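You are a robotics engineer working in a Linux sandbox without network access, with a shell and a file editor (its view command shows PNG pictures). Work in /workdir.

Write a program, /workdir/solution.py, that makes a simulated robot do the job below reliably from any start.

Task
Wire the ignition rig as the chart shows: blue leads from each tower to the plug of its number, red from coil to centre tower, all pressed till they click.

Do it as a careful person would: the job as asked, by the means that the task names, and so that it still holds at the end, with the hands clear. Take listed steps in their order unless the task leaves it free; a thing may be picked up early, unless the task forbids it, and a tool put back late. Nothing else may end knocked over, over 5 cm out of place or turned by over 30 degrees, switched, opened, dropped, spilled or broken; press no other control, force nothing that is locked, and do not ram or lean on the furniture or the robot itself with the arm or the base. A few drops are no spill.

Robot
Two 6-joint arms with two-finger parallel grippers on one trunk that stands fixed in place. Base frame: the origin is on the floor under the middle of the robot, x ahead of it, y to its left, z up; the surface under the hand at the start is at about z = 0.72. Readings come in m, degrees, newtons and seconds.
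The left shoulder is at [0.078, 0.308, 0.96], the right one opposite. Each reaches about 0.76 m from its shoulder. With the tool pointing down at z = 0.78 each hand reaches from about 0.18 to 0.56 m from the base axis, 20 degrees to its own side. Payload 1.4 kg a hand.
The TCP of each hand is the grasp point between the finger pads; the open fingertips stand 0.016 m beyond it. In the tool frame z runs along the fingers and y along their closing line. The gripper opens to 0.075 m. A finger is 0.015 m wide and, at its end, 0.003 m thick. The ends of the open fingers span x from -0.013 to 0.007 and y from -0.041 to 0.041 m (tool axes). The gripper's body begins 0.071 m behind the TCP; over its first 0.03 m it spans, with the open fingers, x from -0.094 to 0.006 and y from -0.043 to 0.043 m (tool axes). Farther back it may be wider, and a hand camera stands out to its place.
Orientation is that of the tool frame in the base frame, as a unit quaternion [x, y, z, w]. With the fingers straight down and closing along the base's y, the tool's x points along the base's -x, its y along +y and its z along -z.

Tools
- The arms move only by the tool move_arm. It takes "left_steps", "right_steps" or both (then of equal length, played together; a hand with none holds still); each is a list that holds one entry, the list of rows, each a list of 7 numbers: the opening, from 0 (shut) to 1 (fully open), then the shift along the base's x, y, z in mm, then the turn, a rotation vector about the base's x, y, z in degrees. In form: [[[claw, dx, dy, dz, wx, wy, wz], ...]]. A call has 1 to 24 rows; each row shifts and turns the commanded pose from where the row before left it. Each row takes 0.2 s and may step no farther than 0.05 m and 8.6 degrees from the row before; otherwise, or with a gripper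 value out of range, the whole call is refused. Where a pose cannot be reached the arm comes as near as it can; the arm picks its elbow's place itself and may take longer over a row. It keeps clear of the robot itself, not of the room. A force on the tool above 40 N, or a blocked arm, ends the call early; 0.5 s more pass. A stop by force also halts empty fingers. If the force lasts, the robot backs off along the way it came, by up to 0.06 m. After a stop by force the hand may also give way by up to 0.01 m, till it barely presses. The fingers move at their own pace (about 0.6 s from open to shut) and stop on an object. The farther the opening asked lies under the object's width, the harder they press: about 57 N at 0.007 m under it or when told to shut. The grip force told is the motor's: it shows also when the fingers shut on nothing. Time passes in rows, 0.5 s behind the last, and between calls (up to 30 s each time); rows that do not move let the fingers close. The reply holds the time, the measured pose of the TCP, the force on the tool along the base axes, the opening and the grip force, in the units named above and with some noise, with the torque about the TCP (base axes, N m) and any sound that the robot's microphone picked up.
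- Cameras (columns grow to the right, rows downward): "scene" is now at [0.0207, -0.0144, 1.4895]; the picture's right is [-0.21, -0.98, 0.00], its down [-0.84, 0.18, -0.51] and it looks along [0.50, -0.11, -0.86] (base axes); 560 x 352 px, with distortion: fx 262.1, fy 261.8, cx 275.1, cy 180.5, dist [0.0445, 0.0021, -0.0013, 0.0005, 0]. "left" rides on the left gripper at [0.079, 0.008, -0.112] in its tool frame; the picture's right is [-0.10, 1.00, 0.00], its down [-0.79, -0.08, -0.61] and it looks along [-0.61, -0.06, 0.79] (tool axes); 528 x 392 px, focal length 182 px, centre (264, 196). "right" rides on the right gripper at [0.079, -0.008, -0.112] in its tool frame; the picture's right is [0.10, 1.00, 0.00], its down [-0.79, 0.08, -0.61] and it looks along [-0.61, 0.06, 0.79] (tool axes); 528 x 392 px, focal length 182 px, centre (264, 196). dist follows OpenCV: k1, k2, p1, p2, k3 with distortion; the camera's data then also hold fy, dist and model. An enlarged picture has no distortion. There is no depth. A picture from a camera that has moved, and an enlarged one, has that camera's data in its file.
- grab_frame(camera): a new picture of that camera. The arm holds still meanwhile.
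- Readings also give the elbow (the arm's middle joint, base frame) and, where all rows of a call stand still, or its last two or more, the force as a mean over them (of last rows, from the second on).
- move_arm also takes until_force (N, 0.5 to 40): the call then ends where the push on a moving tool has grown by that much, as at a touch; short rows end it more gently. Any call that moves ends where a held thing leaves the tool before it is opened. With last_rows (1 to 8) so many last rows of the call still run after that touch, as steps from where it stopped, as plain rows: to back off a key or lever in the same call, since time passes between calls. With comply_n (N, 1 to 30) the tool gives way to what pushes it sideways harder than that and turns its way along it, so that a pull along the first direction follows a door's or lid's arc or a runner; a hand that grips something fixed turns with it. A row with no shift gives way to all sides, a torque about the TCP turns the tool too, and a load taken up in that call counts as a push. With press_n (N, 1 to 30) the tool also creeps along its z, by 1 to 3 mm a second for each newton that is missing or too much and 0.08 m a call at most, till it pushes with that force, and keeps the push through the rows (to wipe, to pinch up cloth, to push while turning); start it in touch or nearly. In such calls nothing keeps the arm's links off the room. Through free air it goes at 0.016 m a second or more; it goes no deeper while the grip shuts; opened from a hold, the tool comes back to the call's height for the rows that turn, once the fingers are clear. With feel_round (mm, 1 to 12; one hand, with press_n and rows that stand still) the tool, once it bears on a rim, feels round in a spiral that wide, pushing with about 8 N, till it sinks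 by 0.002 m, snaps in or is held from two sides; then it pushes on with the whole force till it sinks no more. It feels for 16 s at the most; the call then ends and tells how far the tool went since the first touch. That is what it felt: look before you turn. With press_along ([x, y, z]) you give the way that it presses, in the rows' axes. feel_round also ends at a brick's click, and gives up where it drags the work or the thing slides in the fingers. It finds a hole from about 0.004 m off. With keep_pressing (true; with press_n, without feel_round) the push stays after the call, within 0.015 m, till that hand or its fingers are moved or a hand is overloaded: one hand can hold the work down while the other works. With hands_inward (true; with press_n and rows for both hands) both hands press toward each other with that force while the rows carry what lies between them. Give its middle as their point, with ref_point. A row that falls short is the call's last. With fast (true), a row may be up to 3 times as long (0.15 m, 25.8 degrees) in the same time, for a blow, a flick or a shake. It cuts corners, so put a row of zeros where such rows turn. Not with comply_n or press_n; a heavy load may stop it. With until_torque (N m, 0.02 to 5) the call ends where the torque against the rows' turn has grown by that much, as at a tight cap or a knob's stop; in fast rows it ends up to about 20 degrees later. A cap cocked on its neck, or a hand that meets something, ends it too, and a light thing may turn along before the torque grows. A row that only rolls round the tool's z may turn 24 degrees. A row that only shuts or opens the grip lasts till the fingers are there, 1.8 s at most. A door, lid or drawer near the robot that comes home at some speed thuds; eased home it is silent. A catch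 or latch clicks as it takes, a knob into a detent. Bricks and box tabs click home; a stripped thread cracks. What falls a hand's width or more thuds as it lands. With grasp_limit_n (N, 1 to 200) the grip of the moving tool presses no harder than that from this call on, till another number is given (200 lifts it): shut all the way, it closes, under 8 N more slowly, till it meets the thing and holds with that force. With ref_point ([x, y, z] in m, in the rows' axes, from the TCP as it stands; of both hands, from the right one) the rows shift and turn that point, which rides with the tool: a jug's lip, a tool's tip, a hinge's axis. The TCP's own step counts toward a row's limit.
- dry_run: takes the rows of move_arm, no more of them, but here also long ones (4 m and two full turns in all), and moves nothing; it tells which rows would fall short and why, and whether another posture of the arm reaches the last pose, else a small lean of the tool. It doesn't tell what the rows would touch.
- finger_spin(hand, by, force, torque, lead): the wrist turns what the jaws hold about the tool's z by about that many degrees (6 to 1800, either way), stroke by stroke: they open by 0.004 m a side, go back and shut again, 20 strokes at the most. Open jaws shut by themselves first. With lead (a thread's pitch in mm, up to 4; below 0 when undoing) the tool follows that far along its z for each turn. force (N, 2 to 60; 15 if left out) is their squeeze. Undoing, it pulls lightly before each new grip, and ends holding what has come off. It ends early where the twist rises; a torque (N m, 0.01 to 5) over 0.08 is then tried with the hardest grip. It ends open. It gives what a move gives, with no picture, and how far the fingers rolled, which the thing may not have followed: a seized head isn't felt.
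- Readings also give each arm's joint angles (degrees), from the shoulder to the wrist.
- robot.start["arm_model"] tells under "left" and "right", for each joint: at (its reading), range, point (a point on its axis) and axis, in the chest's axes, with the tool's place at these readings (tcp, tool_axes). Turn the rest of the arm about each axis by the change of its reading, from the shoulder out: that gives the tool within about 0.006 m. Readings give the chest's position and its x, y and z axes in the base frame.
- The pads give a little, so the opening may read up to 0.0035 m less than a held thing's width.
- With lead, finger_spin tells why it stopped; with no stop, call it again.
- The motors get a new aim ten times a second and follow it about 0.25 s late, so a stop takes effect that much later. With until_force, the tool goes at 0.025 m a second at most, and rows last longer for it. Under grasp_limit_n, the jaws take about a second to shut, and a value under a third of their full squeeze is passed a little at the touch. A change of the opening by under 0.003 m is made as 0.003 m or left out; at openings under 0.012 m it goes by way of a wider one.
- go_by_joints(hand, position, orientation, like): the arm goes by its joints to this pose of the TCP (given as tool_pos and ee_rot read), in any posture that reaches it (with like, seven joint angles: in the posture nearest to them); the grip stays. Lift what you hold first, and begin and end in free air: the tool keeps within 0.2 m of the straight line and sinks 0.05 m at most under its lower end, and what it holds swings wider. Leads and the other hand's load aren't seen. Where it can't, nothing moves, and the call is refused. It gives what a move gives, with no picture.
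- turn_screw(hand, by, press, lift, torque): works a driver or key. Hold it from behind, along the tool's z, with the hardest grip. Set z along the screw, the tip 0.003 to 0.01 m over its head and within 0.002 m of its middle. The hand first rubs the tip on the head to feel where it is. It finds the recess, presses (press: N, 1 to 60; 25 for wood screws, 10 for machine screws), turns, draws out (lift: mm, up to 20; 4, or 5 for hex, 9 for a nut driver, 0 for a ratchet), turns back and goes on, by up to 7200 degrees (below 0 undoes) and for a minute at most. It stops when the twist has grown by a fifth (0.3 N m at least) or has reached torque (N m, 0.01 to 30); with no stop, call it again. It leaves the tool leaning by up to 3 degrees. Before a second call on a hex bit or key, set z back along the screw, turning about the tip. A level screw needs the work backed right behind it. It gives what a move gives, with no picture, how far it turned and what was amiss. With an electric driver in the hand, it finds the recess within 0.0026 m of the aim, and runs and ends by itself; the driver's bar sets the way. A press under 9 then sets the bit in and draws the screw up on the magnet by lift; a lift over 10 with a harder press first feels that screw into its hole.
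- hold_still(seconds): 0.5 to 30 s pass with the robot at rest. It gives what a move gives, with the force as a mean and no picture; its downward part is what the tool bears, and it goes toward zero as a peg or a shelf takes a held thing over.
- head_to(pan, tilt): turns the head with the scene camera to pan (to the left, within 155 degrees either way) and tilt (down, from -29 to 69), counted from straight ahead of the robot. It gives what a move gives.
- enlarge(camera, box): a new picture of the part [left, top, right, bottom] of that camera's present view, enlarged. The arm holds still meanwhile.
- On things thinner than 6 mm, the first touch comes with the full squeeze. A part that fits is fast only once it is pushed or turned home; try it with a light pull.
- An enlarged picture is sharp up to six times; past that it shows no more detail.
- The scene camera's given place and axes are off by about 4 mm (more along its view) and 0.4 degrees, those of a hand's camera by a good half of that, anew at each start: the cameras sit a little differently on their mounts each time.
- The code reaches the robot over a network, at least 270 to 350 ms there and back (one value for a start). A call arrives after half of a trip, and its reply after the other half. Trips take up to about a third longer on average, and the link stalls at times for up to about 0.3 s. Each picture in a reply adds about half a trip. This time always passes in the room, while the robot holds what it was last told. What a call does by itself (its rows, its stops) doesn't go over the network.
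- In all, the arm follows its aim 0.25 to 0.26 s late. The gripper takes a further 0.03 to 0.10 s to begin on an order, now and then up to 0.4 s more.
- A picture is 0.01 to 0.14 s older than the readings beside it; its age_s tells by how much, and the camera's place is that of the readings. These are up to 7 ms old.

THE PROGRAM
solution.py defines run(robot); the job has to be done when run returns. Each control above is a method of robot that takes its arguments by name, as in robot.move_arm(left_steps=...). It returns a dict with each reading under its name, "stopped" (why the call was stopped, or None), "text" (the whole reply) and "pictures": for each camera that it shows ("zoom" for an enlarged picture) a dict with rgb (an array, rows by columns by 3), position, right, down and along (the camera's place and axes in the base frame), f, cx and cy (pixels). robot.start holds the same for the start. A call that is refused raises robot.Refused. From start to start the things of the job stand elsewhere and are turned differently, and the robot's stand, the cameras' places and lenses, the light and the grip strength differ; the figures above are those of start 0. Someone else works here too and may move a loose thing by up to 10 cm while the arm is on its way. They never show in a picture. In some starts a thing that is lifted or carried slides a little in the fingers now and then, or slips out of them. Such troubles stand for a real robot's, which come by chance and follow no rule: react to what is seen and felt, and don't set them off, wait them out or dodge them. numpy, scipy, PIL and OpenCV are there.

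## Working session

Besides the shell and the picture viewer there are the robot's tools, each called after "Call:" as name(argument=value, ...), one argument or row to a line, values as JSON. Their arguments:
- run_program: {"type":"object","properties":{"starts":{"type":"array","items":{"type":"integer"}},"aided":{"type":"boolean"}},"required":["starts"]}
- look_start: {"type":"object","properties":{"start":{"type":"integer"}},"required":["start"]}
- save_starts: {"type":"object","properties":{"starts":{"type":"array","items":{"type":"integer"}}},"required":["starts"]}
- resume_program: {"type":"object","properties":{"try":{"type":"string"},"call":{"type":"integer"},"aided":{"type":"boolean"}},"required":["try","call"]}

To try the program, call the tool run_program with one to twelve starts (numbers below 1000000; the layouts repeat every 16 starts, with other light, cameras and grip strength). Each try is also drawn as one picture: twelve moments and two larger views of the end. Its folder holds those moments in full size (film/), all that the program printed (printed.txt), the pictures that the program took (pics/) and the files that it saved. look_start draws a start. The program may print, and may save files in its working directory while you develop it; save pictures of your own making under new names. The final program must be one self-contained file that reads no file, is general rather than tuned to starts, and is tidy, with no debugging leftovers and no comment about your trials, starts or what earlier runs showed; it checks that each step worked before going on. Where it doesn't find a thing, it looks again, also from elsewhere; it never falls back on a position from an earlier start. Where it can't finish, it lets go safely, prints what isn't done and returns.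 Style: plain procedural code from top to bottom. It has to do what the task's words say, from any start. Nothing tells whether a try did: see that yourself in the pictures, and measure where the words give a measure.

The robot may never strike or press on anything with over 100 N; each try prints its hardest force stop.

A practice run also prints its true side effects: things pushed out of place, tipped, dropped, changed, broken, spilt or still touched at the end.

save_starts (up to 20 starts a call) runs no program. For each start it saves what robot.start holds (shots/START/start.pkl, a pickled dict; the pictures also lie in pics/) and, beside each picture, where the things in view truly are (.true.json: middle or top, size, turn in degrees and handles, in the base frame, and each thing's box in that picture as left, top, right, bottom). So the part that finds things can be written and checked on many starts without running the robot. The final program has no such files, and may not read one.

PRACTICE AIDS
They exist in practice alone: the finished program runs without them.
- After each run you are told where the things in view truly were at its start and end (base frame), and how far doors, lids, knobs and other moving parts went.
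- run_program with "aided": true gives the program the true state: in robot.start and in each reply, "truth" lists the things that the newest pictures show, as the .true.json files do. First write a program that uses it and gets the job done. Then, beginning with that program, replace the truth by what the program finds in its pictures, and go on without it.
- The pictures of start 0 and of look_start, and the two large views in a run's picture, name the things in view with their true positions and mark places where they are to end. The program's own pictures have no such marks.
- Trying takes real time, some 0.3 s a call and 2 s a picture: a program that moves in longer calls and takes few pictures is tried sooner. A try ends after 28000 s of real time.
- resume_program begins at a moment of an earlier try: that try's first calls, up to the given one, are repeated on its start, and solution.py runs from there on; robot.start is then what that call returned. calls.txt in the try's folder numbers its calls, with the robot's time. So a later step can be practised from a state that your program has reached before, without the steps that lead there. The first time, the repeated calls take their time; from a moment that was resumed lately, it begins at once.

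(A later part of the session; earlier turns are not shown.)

```bash
cd /workdir; cat src/p9_wire.py src/p6_pick.py
```

```text
# ---------------------------------------------------------------- the job

JOBS = [(("tower %d" % n, "plug %d" % n), "blue") for n in (1, 2, 5, 6, 3, 4)] + [(("coil", "centre tower"), "red")]
TRIES = 30
PATCH = np.array([0.2, 0.15])


def colour_at(name):
    return "red" if name in ("coil", "centre tower") else "blue"


def loose_cable(view, colour):
    """The places on the bench where a scene picture shows cable of a colour that is not plugged."""
    seen = at_height(view, loose_pixels(view, colour, S.strands), TABLE_Z + 0.01)
    return seen[bench_distance(seen) > -0.04]


def patch_to_search(plan, searched):
    """The middle of the patch with the most loose cable, above all where the next lead will lie, and the least searched."""
    rest(*SIDE)
    view = look("scene", carry(rig_pose(), [[x, y, TABLE_Z] for x in (-0.2, 0.35) for y in (-0.4, 0.45)]), 0.0)
    seen = {colour: loose_cable(view, colour) for colour in ("blue", "red")}
    S.loose = np.vstack(list(seen.values()))
    if len(S.in_the_way) and not searched:
        return np.r_[S.in_the_way[:, :2].mean(0), TABLE_Z + 0.005]
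    places = to_rig(seen[plan.colour])[:, :2]
    weight = 1 + 8 * on_rig(seen[plan.colour]) * (not searched) + (places[:, 1] * SOCKETS[plan.names[1]][1] > 0)
    centres = np.array([(x, y) for x in np.arange(-0.04, 0.2, 0.03) for y in np.arange(-0.26, 0.29, 0.03)])
    amount = np.exp(-(((places - centres[:, None]) / (0.8 * PATCH)) ** 4).sum(-1)) @ weight + 30 * np.abs(centres[:, 1])
    for place in searched:
        amount = amount * (1 - 0.5 * np.exp(-(norm(centres - to_rig(place)[:2]) / 0.15) ** 2))
    return carry(rig_pose(), np.r_[centres[amount.argmax()], TABLE_Z + 0.005])


def fetch(plan):
    """Pick a loose lead up by its cable, moving aside what lies on it. Gives the hand that holds it, or None."""
    searched = []
    for _ in range(8):
        searched.append(patch_to_search(plan, searched))
        pick = pick_from(searched[-1], PATCH, plan.colour)
        say('pick', to_rig(searched[-1]), pick and (pick.hand, pick.colour))
        if pick:
            S.in_the_way = np.zeros((0, 3))
        if pick and pick.colour == plan.colour:
            weigh_loops(plan)
            return pick.hand
        if pick:
            S.moved_aside += 1
            searched.pop()
            if hoist(pick.hand):
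                lay_down(pick.hand)
            else:
                let_go(pick.hand, TAKE_OPENING)
    return None


def inspect():
    """Look the rig over and strike off the sockets that are seen to be empty.

    Gives the cable that leaves each plugged boot, and the free sockets over which one of them lies.
    """
    hand = max(SIDE, key=lambda hand: SIDE[hand] * rig_pose()[1, 3])
    rest(*SIDE)
    views = survey(hand, carry(rig_pose(), [0.02, 0.0, 0.79]), [0.2, 0.2])
    ridges = {colour: [ridge(view, colour) for view in views] for colour in ("blue", "red")}
    lines = {}
    for name, B in list(S.plugged.items()):
        if max(find_hole(view, socket_place(name), 0.004)[1] for view in views) > 0.38:
            say('EMPTY', name)
            del S.plugged[name]
            S.pops = max(S.pops - 1, 0)
            continue
        options = seated(name, tail_heading(B) + np.radians(np.arange(-45, 46, 5)))
        S.plugged[name] = likely_boots(views, colour_at(name), options, 1)[0]
        lines[name] = trace_from_boot(views, ridges[colour_at(name)], S.plugged[name])
    S.strands = np.vstack([np.zeros((0, 3)), *lines.values()])
    covered = [name for name in SOCKETS if name not in S.plugged
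               and any(passing(line, socket_place(name)) < COVERING for line in lines.values())
               and any(cable_over(view, socket_place(name)) > 0.1 for view in views)]
    keep('rig', views, lines)
    say('inspect', [6 * len(l) - 6 for l in lines.values()], covered, {n[0] + n[-1]: int(np.degrees(tail_heading(B))) for n, B in S.plugged.items()})
    return lines, covered


def clear_sockets():
    """Look the rig over, and turn plugged boots till their cables have come off the sockets that are still free."""
    for turned in range(4):
        lines, covered = inspect()
        choice = covered and turned < 3 and choose_swivel(lines, covered)
        if not choice:
            return
        swivel(*choice)


def press_loose():
    """After a pop that nothing explains, press the plugged boots again till the loose one has clicked."""
    for name, B in list(S.plugged.items())[::-1]:
        if S.pops > 0:
            hand = min(SIDE, key=lambda hand: pressing_pose(hand, name, B)[0])
            rest(OTHER[hand])
            clicked = press_home(hand, name, colour_at(name), B)
            if clicked is None:
                del S.plugged[name]
            S.pops -= clicked is not False
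    S.pops = 0


def raise_lead(hand):
    """Lift the lead that a hand holds and hold it up. Gives False where it is caught on something."""
    if not hoist(hand):
        return False
    present(hand, -S.held[hand][:3, 0] if hand in S.held else np.zeros(3))
    return True


def mend_grip(hand, plan, anchor):
    """Change a grip with which a boot cannot be seated; where that has not helped, put the lead down."""
    plan.regrips = (plan.regrips + 1) % 4
    plan.failed = {name: 0.6 * cost for name, cost in plan.failed.items()}
    if plan.regrips == 0:
        put_down(hand, anchor)
    elif anchor is None and tool(hand)[2, 3] < 1.15 and not raise_lead(hand):
        let_go(hand, TAKE_OPENING)
    else:
        regrip(hand, plan, anchor)


def wire(names, colour):
    """Put in one lead, starting afresh from whatever state a mishap leaves. Gives whether it is in."""
    plan, S.missed, S.tangles = make_plan(names, colour), [], 0
    for _ in range(TRIES):
        for hand in [hand for hand in S.held if not holds_boot(hand)]:
            say('lost', hand, opening(hand))
            let_go(hand, TAKE_OPENING)
        home = [name for name in names if name in S.plugged]
        checkpoint(names=names)
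        if len(home) == 2:
            return True
        if len(S.held) == 1 and best_seating(plan).anew:
            mend_grip(next(iter(S.held)), plan, S.plugged[home[0]] if home else None)
        elif len(home) + len(S.held) == 2:
            seat_boot(plan)
        elif home:
            unplug(home[0])
        else:
            holder = next(iter(S.held), None) or fetch(plan)
            if holder is None:
                break
            trouble = "lost" if tool(holder)[2, 3] < 1.15 and not raise_lead(holder) else take_boot(holder, plan)
            say('take', trouble)
            if trouble == "lost":
                let_go(holder, TAKE_OPENING)
            elif trouble:
                lay_down(holder)
    return False


def set_up(robot):
    begin(robot)
    rest(*SIDE)
    if not find_rig():
        return False
    find_chart()
    choose_rests()
    calibrated = []
    for hand in SIDE:
        calibrated.append(calibrate_arm(hand) or calibrate_arm(hand))
        rest(hand)
    say('set up', calibrated, S.calibration[:4], np.round(S.chart, 3))
    return all(calibrated)


def open_jobs():
    return [(names, colour) for names, colour in JOBS if not all(name in S.plugged for name in names)]


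def free_hands():
    """Put down whatever the hands hold."""
    holders = list(S.held) or [hand for hand in SIDE if holds_cable(hand)]
    for hand in holders[1:]:
        let_go(hand, TAKE_OPENING)
    for hand in holders[:1]:
        if len(S.plugged) % 2:
            let_go(hand, TAKE_OPENING)
        else:
            lay_down(hand)


def wire_all():
    for _ in range(3):
        for names, colour in open_jobs():
            say('JOB', names)
            if not wire(names, colour):
                say('JOB FAILED')
                free_hands()
            clear_sockets()
            press_loose()


def run(robot):
    try:
        if set_up(robot):
            wire_all()
        else:
            print("The rig could not be found and measured.")
    except robot.Refused as refusal:
        print("The robot refused a call:", refusal)
        free_hands()
    rest(*SIDE)
    for names, colour in open_jobs():
        print("Not done: the %s lead from %s to %s." % (colour, *names))


# ---------------------------------------------------------------- picking a lead up by its cable

PICK_OPENING = 0.018
FINGERTIPS = np.array([[x, y * (PICK_OPENING / 2 + 0.001), 0.016] for x in (-0.007, 0.005) for y in (-1, 1)])


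def backed(T, distance):
    """The tool's pose drawn back along its fingers."""
    return shifted(T, -np.asarray(distance)[..., None] * T[..., :3, 2])


def holds_cable(hand):
    return 0.0025 < opening(hand) < 0.0075


def pinch_poses(line):
    """Ways to pinch a cable, as tool poses, their places on the line and their costs."""
    k, sign, tilt, lean = (a.ravel() for a in np.meshgrid(
        np.arange(2, len(line) - 2), (1, -1), np.radians([-20, 0, 15, 30, 42]), np.radians([-36, -18, 0, 18, 36])))
    along = unit(line[k + 2] - line[k - 2])
    T = frame(-UP, sign[:, None] * along, line[k]) @ pose(turn(0, lean) @ turn(1, -tilt), np.zeros(3))
    T = T @ pose(np.eye(3), [0.001, 0, -0.007])
    sunk = np.maximum(-0.0035 - bench_distance(carry(T, FINGERTIPS)).min(-1), 0) / -T[:, 2, 2]
    from_end = STEP * np.minimum(k, len(line) - 1 - k)
    beside = bench_distance(carry(backed(T, sunk), FINGERTIPS * [1, 1.1, 1]) + 0.008 * UP).min(-1)
    off_place = np.abs(from_end - 0.04) if S.tangles % 3 == 2 else np.maximum(0.11 - from_end, 0)  # a hook that is lifted first sheds its load
    cost = (0.6 * tilt ** 2 + 2.2 * lean ** 2 + 3 * along[:, 2] ** 2 + 60 * sunk + 450 * np.minimum(off_place, 0.11) ** 2
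            + 500 * np.maximum(0.004 - beside, 0) + 2 * (beside < 0))
    good = (sunk < 0.0085) & (np.abs(along[:, 2]) < 0.75)
    return backed(T, sunk)[good], k[good], cost[good]


def best_pinch(line, others, region):
    """The cheapest way to pinch a cable within a region without meeting the others: its cost, the hand and the pose."""
    T, k, cost = pinch_poses(line)
    cost = cost + 99 * (~region(line[k]) | (norm(line[k, None] - S.strands) < 0.009).any(1))
    ends = np.vstack([boot_places(other) for other in [line] + others])
    cost = cost + 60 * np.maximum(0.04 - norm(line[k, None] - ends).min(1), 0)
    points = np.vstack([line] + others)
    local = carry(inverse(T), points)
    near = box_distance(np.abs(local[..., 0] + 0.002) - 0.008, np.abs(local[..., 1]) - PICK_OPENING / 2 - 0.003, local[..., 2] - 0.016)
    near[:, :len(line)][np.abs(np.arange(len(line)) - k[:, None]) < 8] = 1
    cost = cost + 250 * np.maximum(0.012 - near.min(1), 0)
    cost = cost + 1.5 * sum(norm(line[k] - place) < 0.025 for place in S.missed)
    best = (np.inf, None, None)
    for hand in SIDE:
        q, above = joints_for(hand, T), joints_for(hand, backed(T, 0.055))
        room = np.minimum(np.minimum(joint_room(hand, q), joint_room(hand, above)), q[:, 2] - 0.4)
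        index = np.flatnonzero(room > 0.05)
        total = cost[index] + 2 * np.maximum(0.25 - room[index], 0)
        index, total = index[np.argsort(total)[:400]], np.sort(total)[:400]
        if len(index):
            gaps = room_gaps(hand, q[index], PICK_OPENING)
            body, fingers = gaps[:, 2 * len(FINGER_BALLS):].min(1), gaps[:, :2 * len(FINGER_BALLS)].min(1)
            shanks = gaps[:, :2 * len(FINGER_BALLS)][:, np.tile(FINGER_BALLS[:, 2] < 0, 2)].min(1)
            total = (total + 60 * np.maximum(0.025 - body, 0) + 400 * np.maximum(0.005 - shanks, 0)
                     + 99 * ((body < 0.008) | (fingers < -0.006)))
            total = total + 40 * np.maximum(0.015 - strand_gap(hand, q[index], PICK_OPENING), 0)
            if total.min() < best[0]:
                best = (total.min(), hand, T[index[total.argmin()]])
    return best


def boot_places(line):
    """About where the boots lie that a traced cable ends in."""
    return np.array([line[end] + 0.02 * unit(line[end] - line[near]) for end, near in ((0, 2), (-1, -3))])


def covers(other, line):
    """From 0 to 1, how surely another cable lies across a lead; one under it, which its pins may rake up, counts less."""
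    apart, to_boots = denser(other)[:, None] - line, denser(other)[:, None] - boot_places(line)
    crossing = norm(apart[..., :2]) < 0.005
    return max(0.2 + 0.8 * (apart[crossing][:, 2].max() > 0.003) if crossing.any() else 0,
               0.7 * ((norm(to_boots[..., :2]) < 0.022) & (to_boots[..., 2] > 0.002)).any())


def on_rig(points):
    """From 0 to 1, how likely it is that plugged cables will come to lie over the points."""
    x, y, _ = np.moveaxis(to_rig(points), -1, 0)
    return np.clip(1 - box_distance(np.abs(x - 0.02) - 0.14, np.abs(y) - 0.14, -1.0) / 0.04, 0, 1)


def is_plugged(line):
    tails = [carry(B, TAIL_END) for B in S.plugged.values()]
    if any(norm(line - tail).min() < 0.015 for tail in tails):
        return True
    return len(S.strands) > 0 and np.mean(cKDTree(S.strands).query(line)[0] < 0.006) > 0.5


def lift_by_cable(hand, T, lines, colour):
    """Pinch the cable at the tool's pose T, after a close look at where it lies now, and lift it."""
    S.claw[hand] = PICK_OPENING
    if not travel({hand: joints_for(hand, backed(T, 0.055))}):
        return False
    glide({hand: backed(T, 0.035)})
    settle(hand, backed(T, 0.035), tolerance=0.002)
    points = np.vstack(lines)
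    points = points[norm(points - T[:3, 3]) < 0.04]
    view = look(hand, points, 0.02)
    steps = np.arange(-0.01, 0.0101, 0.001)
    shifts = (steps[:, None, None] * T[:3, 1] + steps[::2, None] * T[:3, 0]).reshape(-1, 3)
    score = cable_score([view], [ridge(view, colour)], points + shifts[:, None]).clip(-0.2).mean(1)
    k = (score - 2000 * dot(shifts, shifts)).argmax()
    if score[k] < 0.3:
        return False
    T = shifted(T, shifts[k] * [1, 1, 0])
    settle(hand, backed(T, 0.02), tolerance=0.0015)
    glide({hand: T}, 0.04, until_force=20)
    set_grip(hand, 0.0)
    if holds_cable(hand):
        glide({hand: shifted(T, 0.03 * UP)}, 0.04)
    if holds_cable(hand):
        return True
    S.missed.append(T[:3, 3])
    set_grip(hand, PICK_OPENING)
    glide({hand: backed(T, 0.055)})
    return False


def pick_options(found, colour, region):
    """The ways to pick a loose lead of a colour, or one of the other colour that lies on such a lead."""
    lines = [(kind, line) for kind in found for line in found[kind]]
    loose = np.array([len(line) > (10 if kind == "blue" else 22) and not is_plugged(line) for kind, line in lines])
    wanted = loose & [kind == colour for kind, _ in lines]
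    cover = np.array([[other is not line and covers(other, line) for _, other in lines] for _, line in lines], float)
    urge = loose * [0.5 * on_rig(line).max() + 1.3 * on_rig(line).mean() + 3 * (norm(line[:, None, :2] - S.in_the_way[:, :2]) < 0.045).any()
                    for _, line in lines]
    options = []
    for k, (kind, line) in enumerate(lines):
        frees = wanted & (cover[:, k] > 0.5)
        if wanted[k] or (loose[k] and len(line) > 30 and (frees.any() or urge[k] > 0.9)):
            cost, hand, T = best_pinch(line, [other for _, other in lines if other is not line], region)
            cost += (4.5 * cover[k].sum() + 12 * max(0.27 - STEP * len(line), 0) - 2.5 * max(urge[k], (urge * frees).max())
                     + (kind != colour) * (2 + 1.5 * S.moved_aside) + 1.5 * S.tangles * S.random.random())
            if cost < 50:
                options.append(SimpleNamespace(cost=cost, hand=hand, pose=T, colour=kind, line=line))
    return options


def pick_from(centre, half, colour):
    """Pick the lead that is easiest to get from a patch of the bench. Gives the pick, or None."""
    looker = min(SIDE, key=lambda hand: norm(centre[:2] - [0.06, 0.3 * SIDE[hand]]))
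    views = survey(looker, centre, half)

    def in_patch(points):
        return (np.abs(points[..., :2] - centre[:2]) < half + 0.03).all(-1) & (points[..., 2] > TABLE_Z) & (points[..., 2] < 0.9)

    found = {kind: trace_cables(views, kind, in_patch) for kind in ("blue", "red")}
    options = pick_options(found, colour, in_patch) if found[colour] else []
    keep('pick', views, found, options)
    say('options', [(o.colour[0], round(o.cost, 1)) for o in options])
    if not options:
        return None
    pick = min(options, key=lambda option: option.cost)
    S.loose = S.loose[cKDTree(pick.line[:, :2]).query(S.loose[:, :2])[0] > 0.012]
    rest(OTHER[pick.hand])
    return pick if lift_by_cable(pick.hand, pick.pose, found[pick.colour], pick.colour) else None
```

```bash
cd /workdir; cat src/p8_air.py
```

```text
# ---------------------------------------------------------------- taking the boots of a hanging lead

TAKE_OPENING = 0.04
PINCH_OPENING = 0.03
STAND_OFF = 0.07
HANG = CABLE_LENGTH + 0.02


def hang_line(holder, q):
    """Top and bottom of the space in which a lead may hang from a hand."""
    top = forward(holder, q)[..., :3, 3]
    return top, top - HANG * UP


def hanging(holder):
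    """The gaps that a lead hanging from a hand needs on a way."""
    def gaps(q):
        top, bottom = hang_line(holder, q[holder])
        return (np.minimum(bench_distance(bottom), trunk_distance(bottom)) - 0.04,
                sight_gap(top - 0.03 * UP, bottom, *body_balls(holder, q[holder])) - 0.075,
                sight_gap(top, bottom, *arm_balls(OTHER[holder], q[OTHER[holder]], FULL_OPENING)) - 0.09)
    return gaps


def well_inside(points):
    """The nearest places that are far enough from the table's edges and the chart for a lead to fall there."""
    return carry(rig_pose(), np.clip(to_rig(points), [-0.03, -0.18, 0], [0.11, 0.28, 9]))


def off_table(points):
    return norm(points - well_inside(points))


def draw_to(hand, goal, speed, **options):
    """Bring a hand that holds a lead to about a place, as straight as the arm allows."""
    now = joints(hand)
    q = now + S.random.normal(0, 0.4, (300, 6)) * [0, 0, 0, 1, 0.5, 0.5] - (goal - tool(hand)[:3, 3])[2] * np.array([0, 1.2, 0.3, 0, 0, 0])
    q = reach_for(hand, q, goal + S.random.normal(0, 0.025, (300, 3)))
    cost = (10 * norm(forward(hand, q)[:, :3, 3] - goal) + 0.3 * norm(q - now)
            + 20 * np.maximum(0.15 - np.minimum(joint_room(hand, q), q[:, 2] - 0.35), 0)
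            + 50 * np.maximum(0.04 - room_gaps(hand, q, 0.0).min(-1), 0))
    return travel({hand: q[cost.argmin()]}, speed, lambda q: (), **options)


def hoist(hand):
    """Draw a held lead up until it hangs free. Gives False, and puts it back, where it is caught on something."""
    rest(OTHER[hand])
    mishaps, start = S.pops + S.stops, tool(hand)[:3, 3]
    care = {"until_force": min(20 + 6 * len(S.missed), 39)} if S.plugged or on_rig(start) else {}
    draw_to(hand, well_inside(np.r_[start[:2], 1.1]), 0.07, **care)
    if S.pops + S.stops == mishaps:
        return True
    S.missed.append(start)
    retrace()
    return False


def holding_cost(hand, T, q):
    """How poor a place and posture are for holding a lead up."""
    return 10 * off_table(T[:, :3, 3]) + 15 * np.maximum(0.2 - np.minimum(joint_room(hand, q), np.nan_to_num(q[:, 2]) - 0.35), 0)


def holding_places(hand, count, y, spread):
    """Random places between the arms at which to hold a lead up, some of them high, and what their height costs."""
    higher = 0.22 * S.random.random(count) ** 2.5
    places = [0.43, y, 1.24 if hand in S.held else 1.19] + S.random.normal(size=(count, 3)) * spread + np.outer(higher, UP)
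    return places, 3 * higher


def holding_poses(hand, count):
    """Random poses in which a hand holds a lead up between the arms and leaves room for the other hand."""
    s = SIDE[hand]
    yaw, pitch = s * S.random.uniform(-1.7, 0.2, count), S.random.uniform(-0.2, 1.0, count)
    R = turn(2, yaw) @ turn(1, np.pi / 2 + pitch) @ turn(2, S.random.uniform(-2.0, 2.0, count))
    places, cost = holding_places(hand, count, 0.03 * s, [0.05, 0.06, 0.02])
    T = pose(R, places)
    q = joints_for(hand, T)
    cost = cost + holding_cost(hand, T, q) + 12 * np.maximum((1.27 if hand in S.held else 1.2) - T[:, 2, 3], 0)
    if hand in S.held:  # a cable that leaves the tail upward may fall across the gripper
        cost = cost + 4 * np.maximum(-(T @ S.held[hand])[:, 2, 0] - 0.2, 0) + 2 * np.maximum(0.25 - pitch, 0)
    else:
        cost = cost + 3 * np.maximum(np.abs(R[:, 2, 0]) - 0.15, 0) + 0.5 * np.abs(yaw + 1.1 * s) + np.abs(pitch - 0.35)
    return T[cost < 3], q[cost < 3], cost[cost < 3]


def present(hand, lower_side=None):
    """Hold a lead up, with the given direction of the tool pointing down as far as it can, or else in any new way."""
    T, q, cost = holding_poses(hand, 6000)
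    if lower_side is None:
        cost = cost + 1.5 * np.cos(norm(rotvec(T[:, :3, :3] @ tool(hand)[:3, :3].T))) + 0.5 * S.random.normal(size=6) @ q.T
    else:
        cost = cost + 2 * T[:, 2, :3] @ lower_side + 0.5 * np.abs(q[:, 4] - np.pi / 2)
    return len(q) and travel({hand: q[cost.argmin()]}, 0.12, hanging(hand))


def views_of_lead(holder, middle):
    """Pictures of a hanging lead from the free hand's camera, at places far apart, and from the scene camera."""
    hand = OTHER[holder]
    S.claw[hand] = FULL_OPENING
    ends = middle + 0.13 * np.vstack([np.eye(3), -np.eye(3)])
    options = viewing_poses(hand, middle, 0.34, 0.44, (-0.3, 0.5), 14000)
    options = options[sight_gap(middle + 0.05 * UP, middle - 0.15 * UP, *arm_balls(hand, options, FULL_OPENING)) > 0.15]
    eyes = (forward(hand, options) @ mount(hand))[:, :3, 3]
    hidden = sight_gap(eyes, middle, *arm_balls(holder, joints(holder), 0.01)) < 0.03
    sides = unit(eyes - middle)
    visited, views = [unit(camera_now("scene")[:3, 3] - middle)], []
    for _ in range(6):
        if len(views) == 3 or not len(options):
            break
        novelty = np.min([norm(sides - side) for side in visited], 0).clip(max=0.8)
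        k = (novelty - 0.1 * norm(options - joints(hand)) - 0.4 * hidden).argmax()
        visited.append(sides[k])
        if travel({hand: options[k]}, extra=hanging(holder)):
            views.append(look(hand, ends, 0.04))
    return views[::-1] + [look("scene", ends, 0.04)]


def own_length(views, colour, line, known):
    """How much of a line at least two pictures show as cable, apart from points that are known already."""
    seen = sum((sample(colours(view)[colour], project(view, line)) > 0.3)
               & (norm(project(view, line)[:, None] - project(view, known)).min(1) > 0.008 * view.scale) for view in views)
    return STEP * np.sum(seen >= 2)


def scan_lead(holder, colour, drop):
    """Look at the hanging lead, whose ends are about that far down.

    Gives its free boots, points all over it, and whether other leads hang on it.
    """
    top = tool(holder)[:3, 3]
    held = tool(holder) @ S.held[holder] if holder in S.held else None
    views = views_of_lead(holder, (top if held is None else carry(held, [-0.07, 0, 0])) - drop * UP)
    keep('air', views, holder, colour)
    if len(views) < 3:
        return [], top[None], False

    def around(points):
        near = (norm(points[..., :2] - top[:2]) < 0.22) & (points[..., 2] < top[2] + 0.12) & (points[..., 2] > 0.87)
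        near[near] = bench_distance(points[near]) > 0.025
        return near

    def free(points):
        return around(points) & (True if held is None else norm(points - carry(held, PIN_MIDDLE)) > 0.025)

    boots = [boot for boot in find_boots(views, colour, free) if held is None or norm(boot.pose[:3, 3] - held[:3, 3]) > 0.035]
    lines = [line[around(line)] for line in [boot.line for boot in boots] + trace_cables(views, colour, around)]
    lengths = [own_length(views, colour, line, np.vstack([top] + lines[:k])) for k, line in enumerate(lines)]
    lines = [line for k, line in enumerate(lines) if k < len(boots) or lengths[k] > 0.4 * STEP * len(line)]
    other_colour = "red" if colour == "blue" else "blue"
    tangled = (len(boots) > (2 if held is None else 1) or sum(sorted(lengths)[-2:]) > 1.5 * CABLE_LENGTH
               or any(len(boot.line) > 16 for boot in find_boots(views, other_colour, free)))
    if held is not None:
        tangled |= any(norm(boot.line - carry(held, TAIL_END)).min() + norm(np.diff(boot.line[::5], axis=0)).sum() > CABLE_LENGTH + 0.08
                       for boot in boots)
    say('scan', [(round(b.share, 2), 6 * len(b.line) - 6) for b in boots], [int(1000 * l) for l in lengths if l], 'tangled' * int(tangled))
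    pins = [carry(boot.pose, np.outer([-0.3, 0.3, 1], PIN_TIP)) for boot in boots]
    return [boot.pose for boot in boots], np.vstack([top] + lines + pins), tangled


def lead_gap(hand, q, points):
    """Gap between an arm with its fingers ready and points of a lead, for each of several cases."""
    centres, radii = arm_balls(hand, q, TAKE_OPENING)
    square = dot(centres, centres)[:, :, None] + dot(points, points)[:, None] - 2 * centres @ np.swapaxes(points, 1, 2)
    return (np.sqrt(np.maximum(square, 0)) - radii[:, None]).min((1, 2))


def hanging_twist(B):
    """The heading at which a cable would end up that leaves a boot's tail and bends straight down."""
    tail = -B[..., :3, 0]
    axis = np.cross(tail, -UP)
    pin = (rotation(unit(axis) * np.arccos(-tail[..., 2:].clip(-1, 1))) @ B[..., :3, 2:3])[..., 0]
    return np.arctan2(pin[..., 1], pin[..., 0])


def holder_moves(holder):
    """Ways to move the holding hand: joint angles, how the lead would move, the cost, and whether that is a guess."""
    T, count = tool(holder), 4000
    yaws = S.random.uniform(-2.2, 2.2, count)
    places, cost = holding_places(holder, count, 0.0, [0.06, 0.09, 0.03])
    level = pose(turn(2, yaws) @ T[:3, :3], places)
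    q = joints_for(holder, level)
    cost = cost + holding_cost(holder, level, q) + 0.1 * np.abs(yaws)
    usable = np.flatnonzero(cost < 3)[:550]
    tilted, tilted_q, tilted_cost = (part[:400] for part in holding_poses(holder, count))
    moves = tilted @ inverse(T)
    if holder in S.held:
        twist = hanging_twist(tilted @ S.held[holder]) - hanging_twist(T @ S.held[holder])
        root = carry(S.held[holder], [-0.07, 0, 0])
        moves = pose(turn(2, twist), carry(tilted, root)) @ pose(np.eye(3), -carry(T, root))
    return (np.vstack([q[usable], tilted_q]), np.vstack([level[usable] @ inverse(T), moves]),
            np.r_[cost[usable], 0.5 * tilted_cost + 1.6 + 1.5 * (1 - moves[:, 2, 2])],
            np.arange(len(usable) + len(moves)) >= len(usable))


def snag_costs(takes, points):
    """For each pose of the tool, how much of a lead lies where the fingers pass as they come in and shut."""
    x, y, z = np.moveaxis(carry(inverse(takes), points), -1, 0)
    within = np.minimum(0.021 - z, np.minimum(0.011 - x, x + 0.012 + 0.65 * (0.016 - z)))
    aside = 7 * np.clip((np.abs(y) - 0.005) / 0.008, 0, 1)
    threaded = 12 * np.clip(-(z + 0.004) / 0.008, 0, 1) * np.clip((x + 0.022) / 0.02, 0, 1)
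    return (np.clip(within / 0.006, 0, 1) * np.maximum(aside, threaded) * (np.abs(y) < TAKE_OPENING / 2 + 0.015)).max(1)


def cheapest(cost, count, jitter):
    """Indices of so many of the low costs, picked a little at random."""
    return np.unravel_index(np.argsort(cost + S.random.uniform(0, jitter, cost.shape), None)[:count], cost.shape)


def choose_take(holder, boots, points, grip_cost, guess_cost):
    """The cheapest way for the free hand to get one of the boots, with a move of the holding hand."""
    hand = OTHER[holder]
    q, moves, move_cost, guessed = holder_moves(holder)
    move_cost, best = move_cost + guess_cost * guessed, SimpleNamespace(cost=np.inf, guessed=False)
    for B in boots:
        takes = moves[:, None] @ B @ GRIPS
        near, far = joints_for(hand, takes), joints_for(hand, backed(takes, STAND_OFF))
        room = np.minimum(np.minimum(joint_room(hand, near), joint_room(hand, far) + 0.08), np.nan_to_num(near[..., 2]) - 0.4)
        behind = -carry(inverse(B @ GRIPS), points.mean(0))[:, 2]
        cost = (move_cost[:, None] + grip_cost + snag_costs(B @ GRIPS, points)
                + 30 * np.maximum(0.3 - room, 0) ** 2 + 99 * (room < 0.1)
                + 25 * np.maximum((0.97 if holder in S.held else 1.11) - takes[..., 2, 3], 0) + 10 * off_table(takes[..., :3, 3])
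                + (20 * np.maximum(behind - 0.02, 0) + 3 * np.maximum(takes[..., 2, 2] - 0.3, 0)) * (holder not in S.held))
        m, g = cheapest(cost, 1200, 3.0)
        cost, others = cost[m, g], carry(moves[m], points[norm(points - carry(B, GRIP_POINT)) > 0.035])
        for postures in np.nan_to_num([near[m, g], far[m, g]]):
            gap = np.minimum(arms_gap(hand, postures, TAKE_OPENING, q[m], 0.01), room_gaps(hand, postures, TAKE_OPENING).min(1))
            cost = cost + 60 * np.maximum(0.04 - gap, 0) + 99 * (gap < 0.018) + 100 * np.maximum(0.018 - lead_gap(hand, postures, others), 0)
        k = cost.argmin()
        if cost[k] < best.cost:
            best = SimpleNamespace(cost=cost[k], boot=B, index=g[k], guessed=guessed[m[k]],
                                   goals={holder: q[m[k]], hand: far[m[k], g[k]]})
    return best


def refit_boot(views, colour, start, spread, trust):
    """Fit a boot from a start and, if little of its outline is found, from starts rolled about its pin and its tail."""
    found, shares, _ = fit_boot(views, colour, start, spread, trust)
    if shares[0] < 0.7:
        for twist in ([0, 0, 0.6], [0, 0, -0.6], [0.35, 0, 0], [-0.35, 0, 0]):
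            other, other_shares, _ = fit_boot(views, colour, found @ pose(rotation(twist), np.zeros(3)), spread, trust)
            if other_shares.sum() > shares.sum() + 0.08:
                found, shares = other, other_shares
    return found, shares


def follow_boot(hand, colour, B, doubt):
    """Look at a hanging boot that should be near the pose B until it is found at rest. Gives its pose or None."""
    still = False
    for _ in range(5):
        views = boot_views(hand, B, 0.012 + 2 * doubt)
        spread = np.r_[[doubt] * 3, [0.06 + 10 * doubt] * 3]
        tries = S.random.normal(size=(4000, 6)) * spread
        start = likely_boots(views, colour, B @ pose(rotation(tries[:, 3:]), tries[:, :3]), 1)[0] if doubt > 0.004 else B
        found, shares = refit_boot(views, colour, start, np.minimum(spread, [0.003] * 3 + [0.15] * 3), 1.5 * spread)
        keep('hand', views, found); d = inverse(B) @ found
        say('   follow', shares.round(2), (d[:3, 3] * 1000).round(1), np.degrees(rotvec(d[:3, :3])).round())
        if shares.max() > 0.4 and shares[0] > 0.2:
            moved = norm(carry(found, GRIP_POINT) - carry(B, GRIP_POINT))
            if moved < 0.002 or (still and moved < 0.004):
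                return found
            B, doubt, still = found, np.clip(moved / 2, 0.003, 0.008), True
        else:
            doubt = min(1.5 * doubt, 0.015)
    return None


def holds_boot(hand):
    return 0.0072 < opening(hand) < 0.0135


def holds_firmly(hand):
    """Whether the fingers have a boot's tail, and not just its thin end, about which it would pivot."""
    return holds_boot(hand) and opening(hand) > 0.009


def measure_grip(hand, colour, doubt):
    """Find anew how the boot sits in the fingers. Gives whether the pictures showed it there."""
    views = boot_views(hand, tool(hand) @ S.held[hand], 0.012)
    spread = np.array([doubt, doubt, doubt, 0.2, 0.12, 0.08])
    found, shares, _ = fit_boot(views, colour, tool(hand) @ S.held[hand], spread, spread, GRIP_POINT)
    keep('hand', views, found); d = inverse(tool(hand) @ S.held[hand]) @ found
    say('   grip', hand, shares.round(2), ((carry(d, GRIP_POINT) - GRIP_POINT) * 1000).round(1), np.degrees(rotvec(d[:3, :3])).round())
    if shares[0] > 0.35:
        S.held[hand] = inverse(tool(hand)) @ found
    return shares[0] > 0.35


def let_go(hand, width, distance=0.05):
    """Open the fingers and draw them back."""
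    S.held.pop(hand, None)
    set_grip(hand, width)
    T = tool(hand)
    for way in (backed(T, distance), shifted(backed(T, distance / 2), distance / 2 * UP), backed(T, distance / 2)):
        if joint_room(hand, joints_for(hand, way)) > 0:
            return not glide({hand: way}, 0.08)
    return False


def close_in(hand, colour, B, grip, doubt):
    """Bring the fingers round a boot in the air, looking again on the way, and shut them. Gives the boot's pose or None."""
    for distance in (0.03, 0.0):
        B = follow_boot(hand, colour, B, doubt)
        if B is None or glide({hand: backed(B @ grip, distance)}, 0.06):
            return None
        settle(hand, backed(B @ grip, distance), tolerance=0.002 if distance else 0.001)
        doubt = 0.003
    set_grip(hand, 0.0)
    say('closed', opening(hand))
    return B


def shifted_grip(hand, grip):
    """The grip moved along the tail, away from the barrel or the cable that the fingers have shut on."""
    return shifted(grip, [-0.003, 0, 0]) if opening(hand) > 0.01 else backed(shifted(grip, [0.002, 0, 0]), -0.002)


def shut_on_tail(hand, colour, B, grip):
    """Open the fingers that stand round a boot's tail and shut them on it, up to three times. Gives the boot's pose."""
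    for _ in range(3):
        set_grip(hand, PINCH_OPENING)
        found = follow_boot(hand, colour, B, 0.004)
        B = B if found is None else found
        say('   tail', found is not None, ((B @ grip - tool(hand))[:3, 3] * 1000).round(1))
        glide({hand: B @ grip}, 0.04)
        settle(hand, B @ grip)
        set_grip(hand, 0.0)
        say('closed', opening(hand))
        if holds_firmly(hand):
            break
        grip = shifted_grip(hand, grip)
    return B


def confirm_grip(hand, colour, B, doubt):
    """Note a boot as held. Gives whether the opening and the pictures bear that out."""
    S.held[hand] = inverse(tool(hand)) @ B
    return holds_boot(hand) and measure_grip(hand, colour, doubt)


def hand_over(giver):
    """Bring the cable down in front of the hand that has its boot, so that it cannot fall across that hand, and let go of it."""
    taker, now, count = OTHER[giver], joints(giver), 1000
    T = tool(taker)
    span = max(norm(tool(giver)[:3, 3] - T[:3, 3]), 0.07)
    places = T[:3, 3] + min(span, 0.1) * unit(T[:3, 2] + S.random.normal(0, 0.6, (count, 3)))
    q = reach_for(giver, now + S.random.normal(0, 0.3, (count, 6)) * [0, 0, 0, 1, 1, 1], places)
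    top, bottom = hang_line(giver, q)
    gap = np.minimum(arms_gap(giver, q, TAKE_OPENING, joints(taker), 0.01), room_gaps(giver, q, TAKE_OPENING).min(1))
    cost = (25 * np.maximum(0.14 - sight_gap(top, bottom, *body_balls(taker, joints(taker))), 0) + 15 * np.maximum(top[:, 2] - T[2, 3], 0)
            + 25 * np.maximum(0.08 - sight_gap(top - 0.03 * UP, bottom, *body_balls(giver, q)), 0) + 0.7 * norm(q - now) + 100 * norm(top - places)
            + 100 * np.maximum(0.035 - gap, 0) + 20 * np.maximum(0.12 - np.minimum(joint_room(giver, q), q[:, 2] - 0.35), 0) + 10 * off_table(top))
    before = tool(giver)[:3, 3]
    ok = travel({giver: q[cost.argmin()]}, 0.08, lambda q: [3 * (span + 0.003 - norm(forward(giver, q[giver])[:, :3, 3] - T[:3, 3]))], 0.01)
    say('hand over', ok, 'cost %.1f' % cost.min(), carry(inverse(T), before).round(2), carry(inverse(T), tool(giver)[:3, 3]).round(2), (tool(giver) - T)[2, 3].round(2))
    rest_of_lead = carry(inverse(T), tool(giver)[:3, 3] - 0.05 * UP)
    let_go(giver, TAKE_OPENING, STAND_OFF)
    for most_lack in (0.005, 0.02):
        away = travel({giver: S.rest[giver]}, extra=hanging(taker), most_lack=most_lack)
        if present(taker, unit(unit(rest_of_lead) - S.held[taker][:3, 0])) and away:
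            break


def lies_in_the_way(names, held_lead):
    """Whether a loose cable lies between two sockets, where a lead would trap it. Its places are noted."""
    course = np.linspace(*map(socket_place, names), 12) - 0.02 * UP
    view = look("scene", course, 0.09)
    pixels = np.vstack([loose_pixels(view, colour, np.vstack([S.strands, held_lead])) for colour in ("blue", "red")])
    apart = norm(pixels[:, None] - project(view, course)) / view.scale
    near = apart.min(1) < 0.04
    length = STEP * len(np.unique(np.floor(pixels[near] / view.scale / STEP), axis=0))
    keep('way', view, pixels, near); say('in the way', round(length, 3))
    S.in_the_way = course[apart.argmin(1)[near & (length > 0.09)]]
    return length > 0.09


def take_boot(holder, plan):
    """Get the free hand a boot of the lead that hangs from the holder. Gives what went wrong, or None."""
    hand = OTHER[holder]
    grip_cost, missed, drop = grip_costs(plan, hand), 0.0, 0.19 if holder in S.held else 0.08
    for attempt in range(8):
        if not (holds_boot(holder) if holder in S.held else holds_cable(holder)):
            return "lost"
        boots, points, tangled = scan_lead(holder, plan.colour, drop)
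        drop = np.clip(0.72 * (points[0, 2] - points[:, 2].min()), 0.16 if holder in S.held else 0.07, 0.22)
        if tangled:
            S.tangles += 1
            return "tangled"
        if plan.clearings < 2 and len(open_jobs()) > 1 and lies_in_the_way(plan.names, points):
            plan.clearings += 1
            return "in the way"
        take = choose_take(holder, boots, points, grip_cost + missed, 0.7 * attempt)
        say('take cost %.1f' % take.cost, *([take.guessed, np.degrees([LEANS[take.index], TILTS[take.index]]).round()] if take.cost < 99 else []))
        if take.cost > 4.5 + 1.5 * take.guessed + (0.9 + 0.4 * take.guessed) * attempt + 2 * plan.given_up:
            present(holder)
            continue
        if take.guessed:
            travel({holder: take.goals[holder]}, 0.12, hanging(holder))
            continue
        B, carried = inverse(tool(holder)) @ take.boot, carry(inverse(tool(holder)), points)
        S.claw[hand] = TAKE_OPENING
        if not travel(take.goals, 0.12, lambda q: [lead_gap(hand, q[hand], carry(forward(holder, q[holder]), carried)) - 0.04]):
            continue
        wait(1.5)
        B = close_in(hand, plan.colour, tool(holder) @ B, GRIPS[take.index], 0.008)
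        if B is not None and opening(hand) > 0.004 and not holds_firmly(hand):
            B = shut_on_tail(hand, plan.colour, B, shifted_grip(hand, GRIPS[take.index]))
        if B is not None and confirm_grip(hand, plan.colour, B, 0.002):
            say('plan cost %.1f' % heading_costs(plan).min())
            if holder not in S.held:
                hand_over(holder)
            return None
        missed = missed + 1.2 * np.exp(-((LEANS - LEANS[take.index]) / 0.35) ** 2)
        let_go(hand, TAKE_OPENING, STAND_OFF)
        retrace()
    plan.given_up += 1
    return "no grip"


def lay_down(hand):
    """Lay the hanging lead out on the table beside the rig, where the fewest cables are, and let go of it."""
    rest(OTHER[hand])
    count = 8000
    way, right = rig_pose()[:3, 0], S.random.random(count) < 0.3
    y = np.where(right, S.random.uniform(-0.215, -0.2, count), S.random.uniform(0.22, 0.3, count))
    middle = carry(rig_pose(), np.c_[S.random.normal(0.05, 0.015, count), y, 0 * y + TABLE_Z + 0.045])
    T = frame(S.random.normal(0, 0.45, (count, 3)) - UP, S.random.normal(size=(count, 3)), middle - 0.08 * way)
    high = shifted(T, 0.29 * UP + 0.17 * way)
    q, above = joints_for(hand, T), joints_for(hand, high)
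    room = np.minimum(np.minimum(joint_room(hand, q), joint_room(hand, above)), np.nan_to_num(q[:, 2]) - 0.35)
    index = np.flatnonzero(room > 0.05)[:600]
    if len(index):
        q, above = q[index], above[index]
        gap = np.minimum(room_gaps(hand, q, TAKE_OPENING).min(1), strand_gap(hand, q, TAKE_OPENING))
        apart = to_rig(np.vstack([S.loose, S.strands]))[:, :2] - to_rig(middle[index])[:, None, :2]
        crowd = np.exp(-dot(apart / [0.15, 0.05], apart / [0.15, 0.05])).sum(1)
        cost = 0.3 * norm(above - joints(hand)) + 100 * np.maximum(0.025 - gap, 0) + 2 * crowd / (crowd.max() + 10) + 4 * right[index]
        for k in np.argsort(cost)[:20:5]:
            say('lay down', to_rig(middle[index[k]]).round(2), crowd[k].round(), crowd.max().round())
            draw_to(hand, np.r_[high[index[k], :2, 3], tool(hand)[2, 3]], 0.1)
            if travel({hand: above[k]}, 0.1, lambda q: ()) and travel({hand: q[k]}, 0.07, lambda q: ()):
                break
    let_go(hand, TAKE_OPENING, STAND_OFF)
    rest(hand)
```

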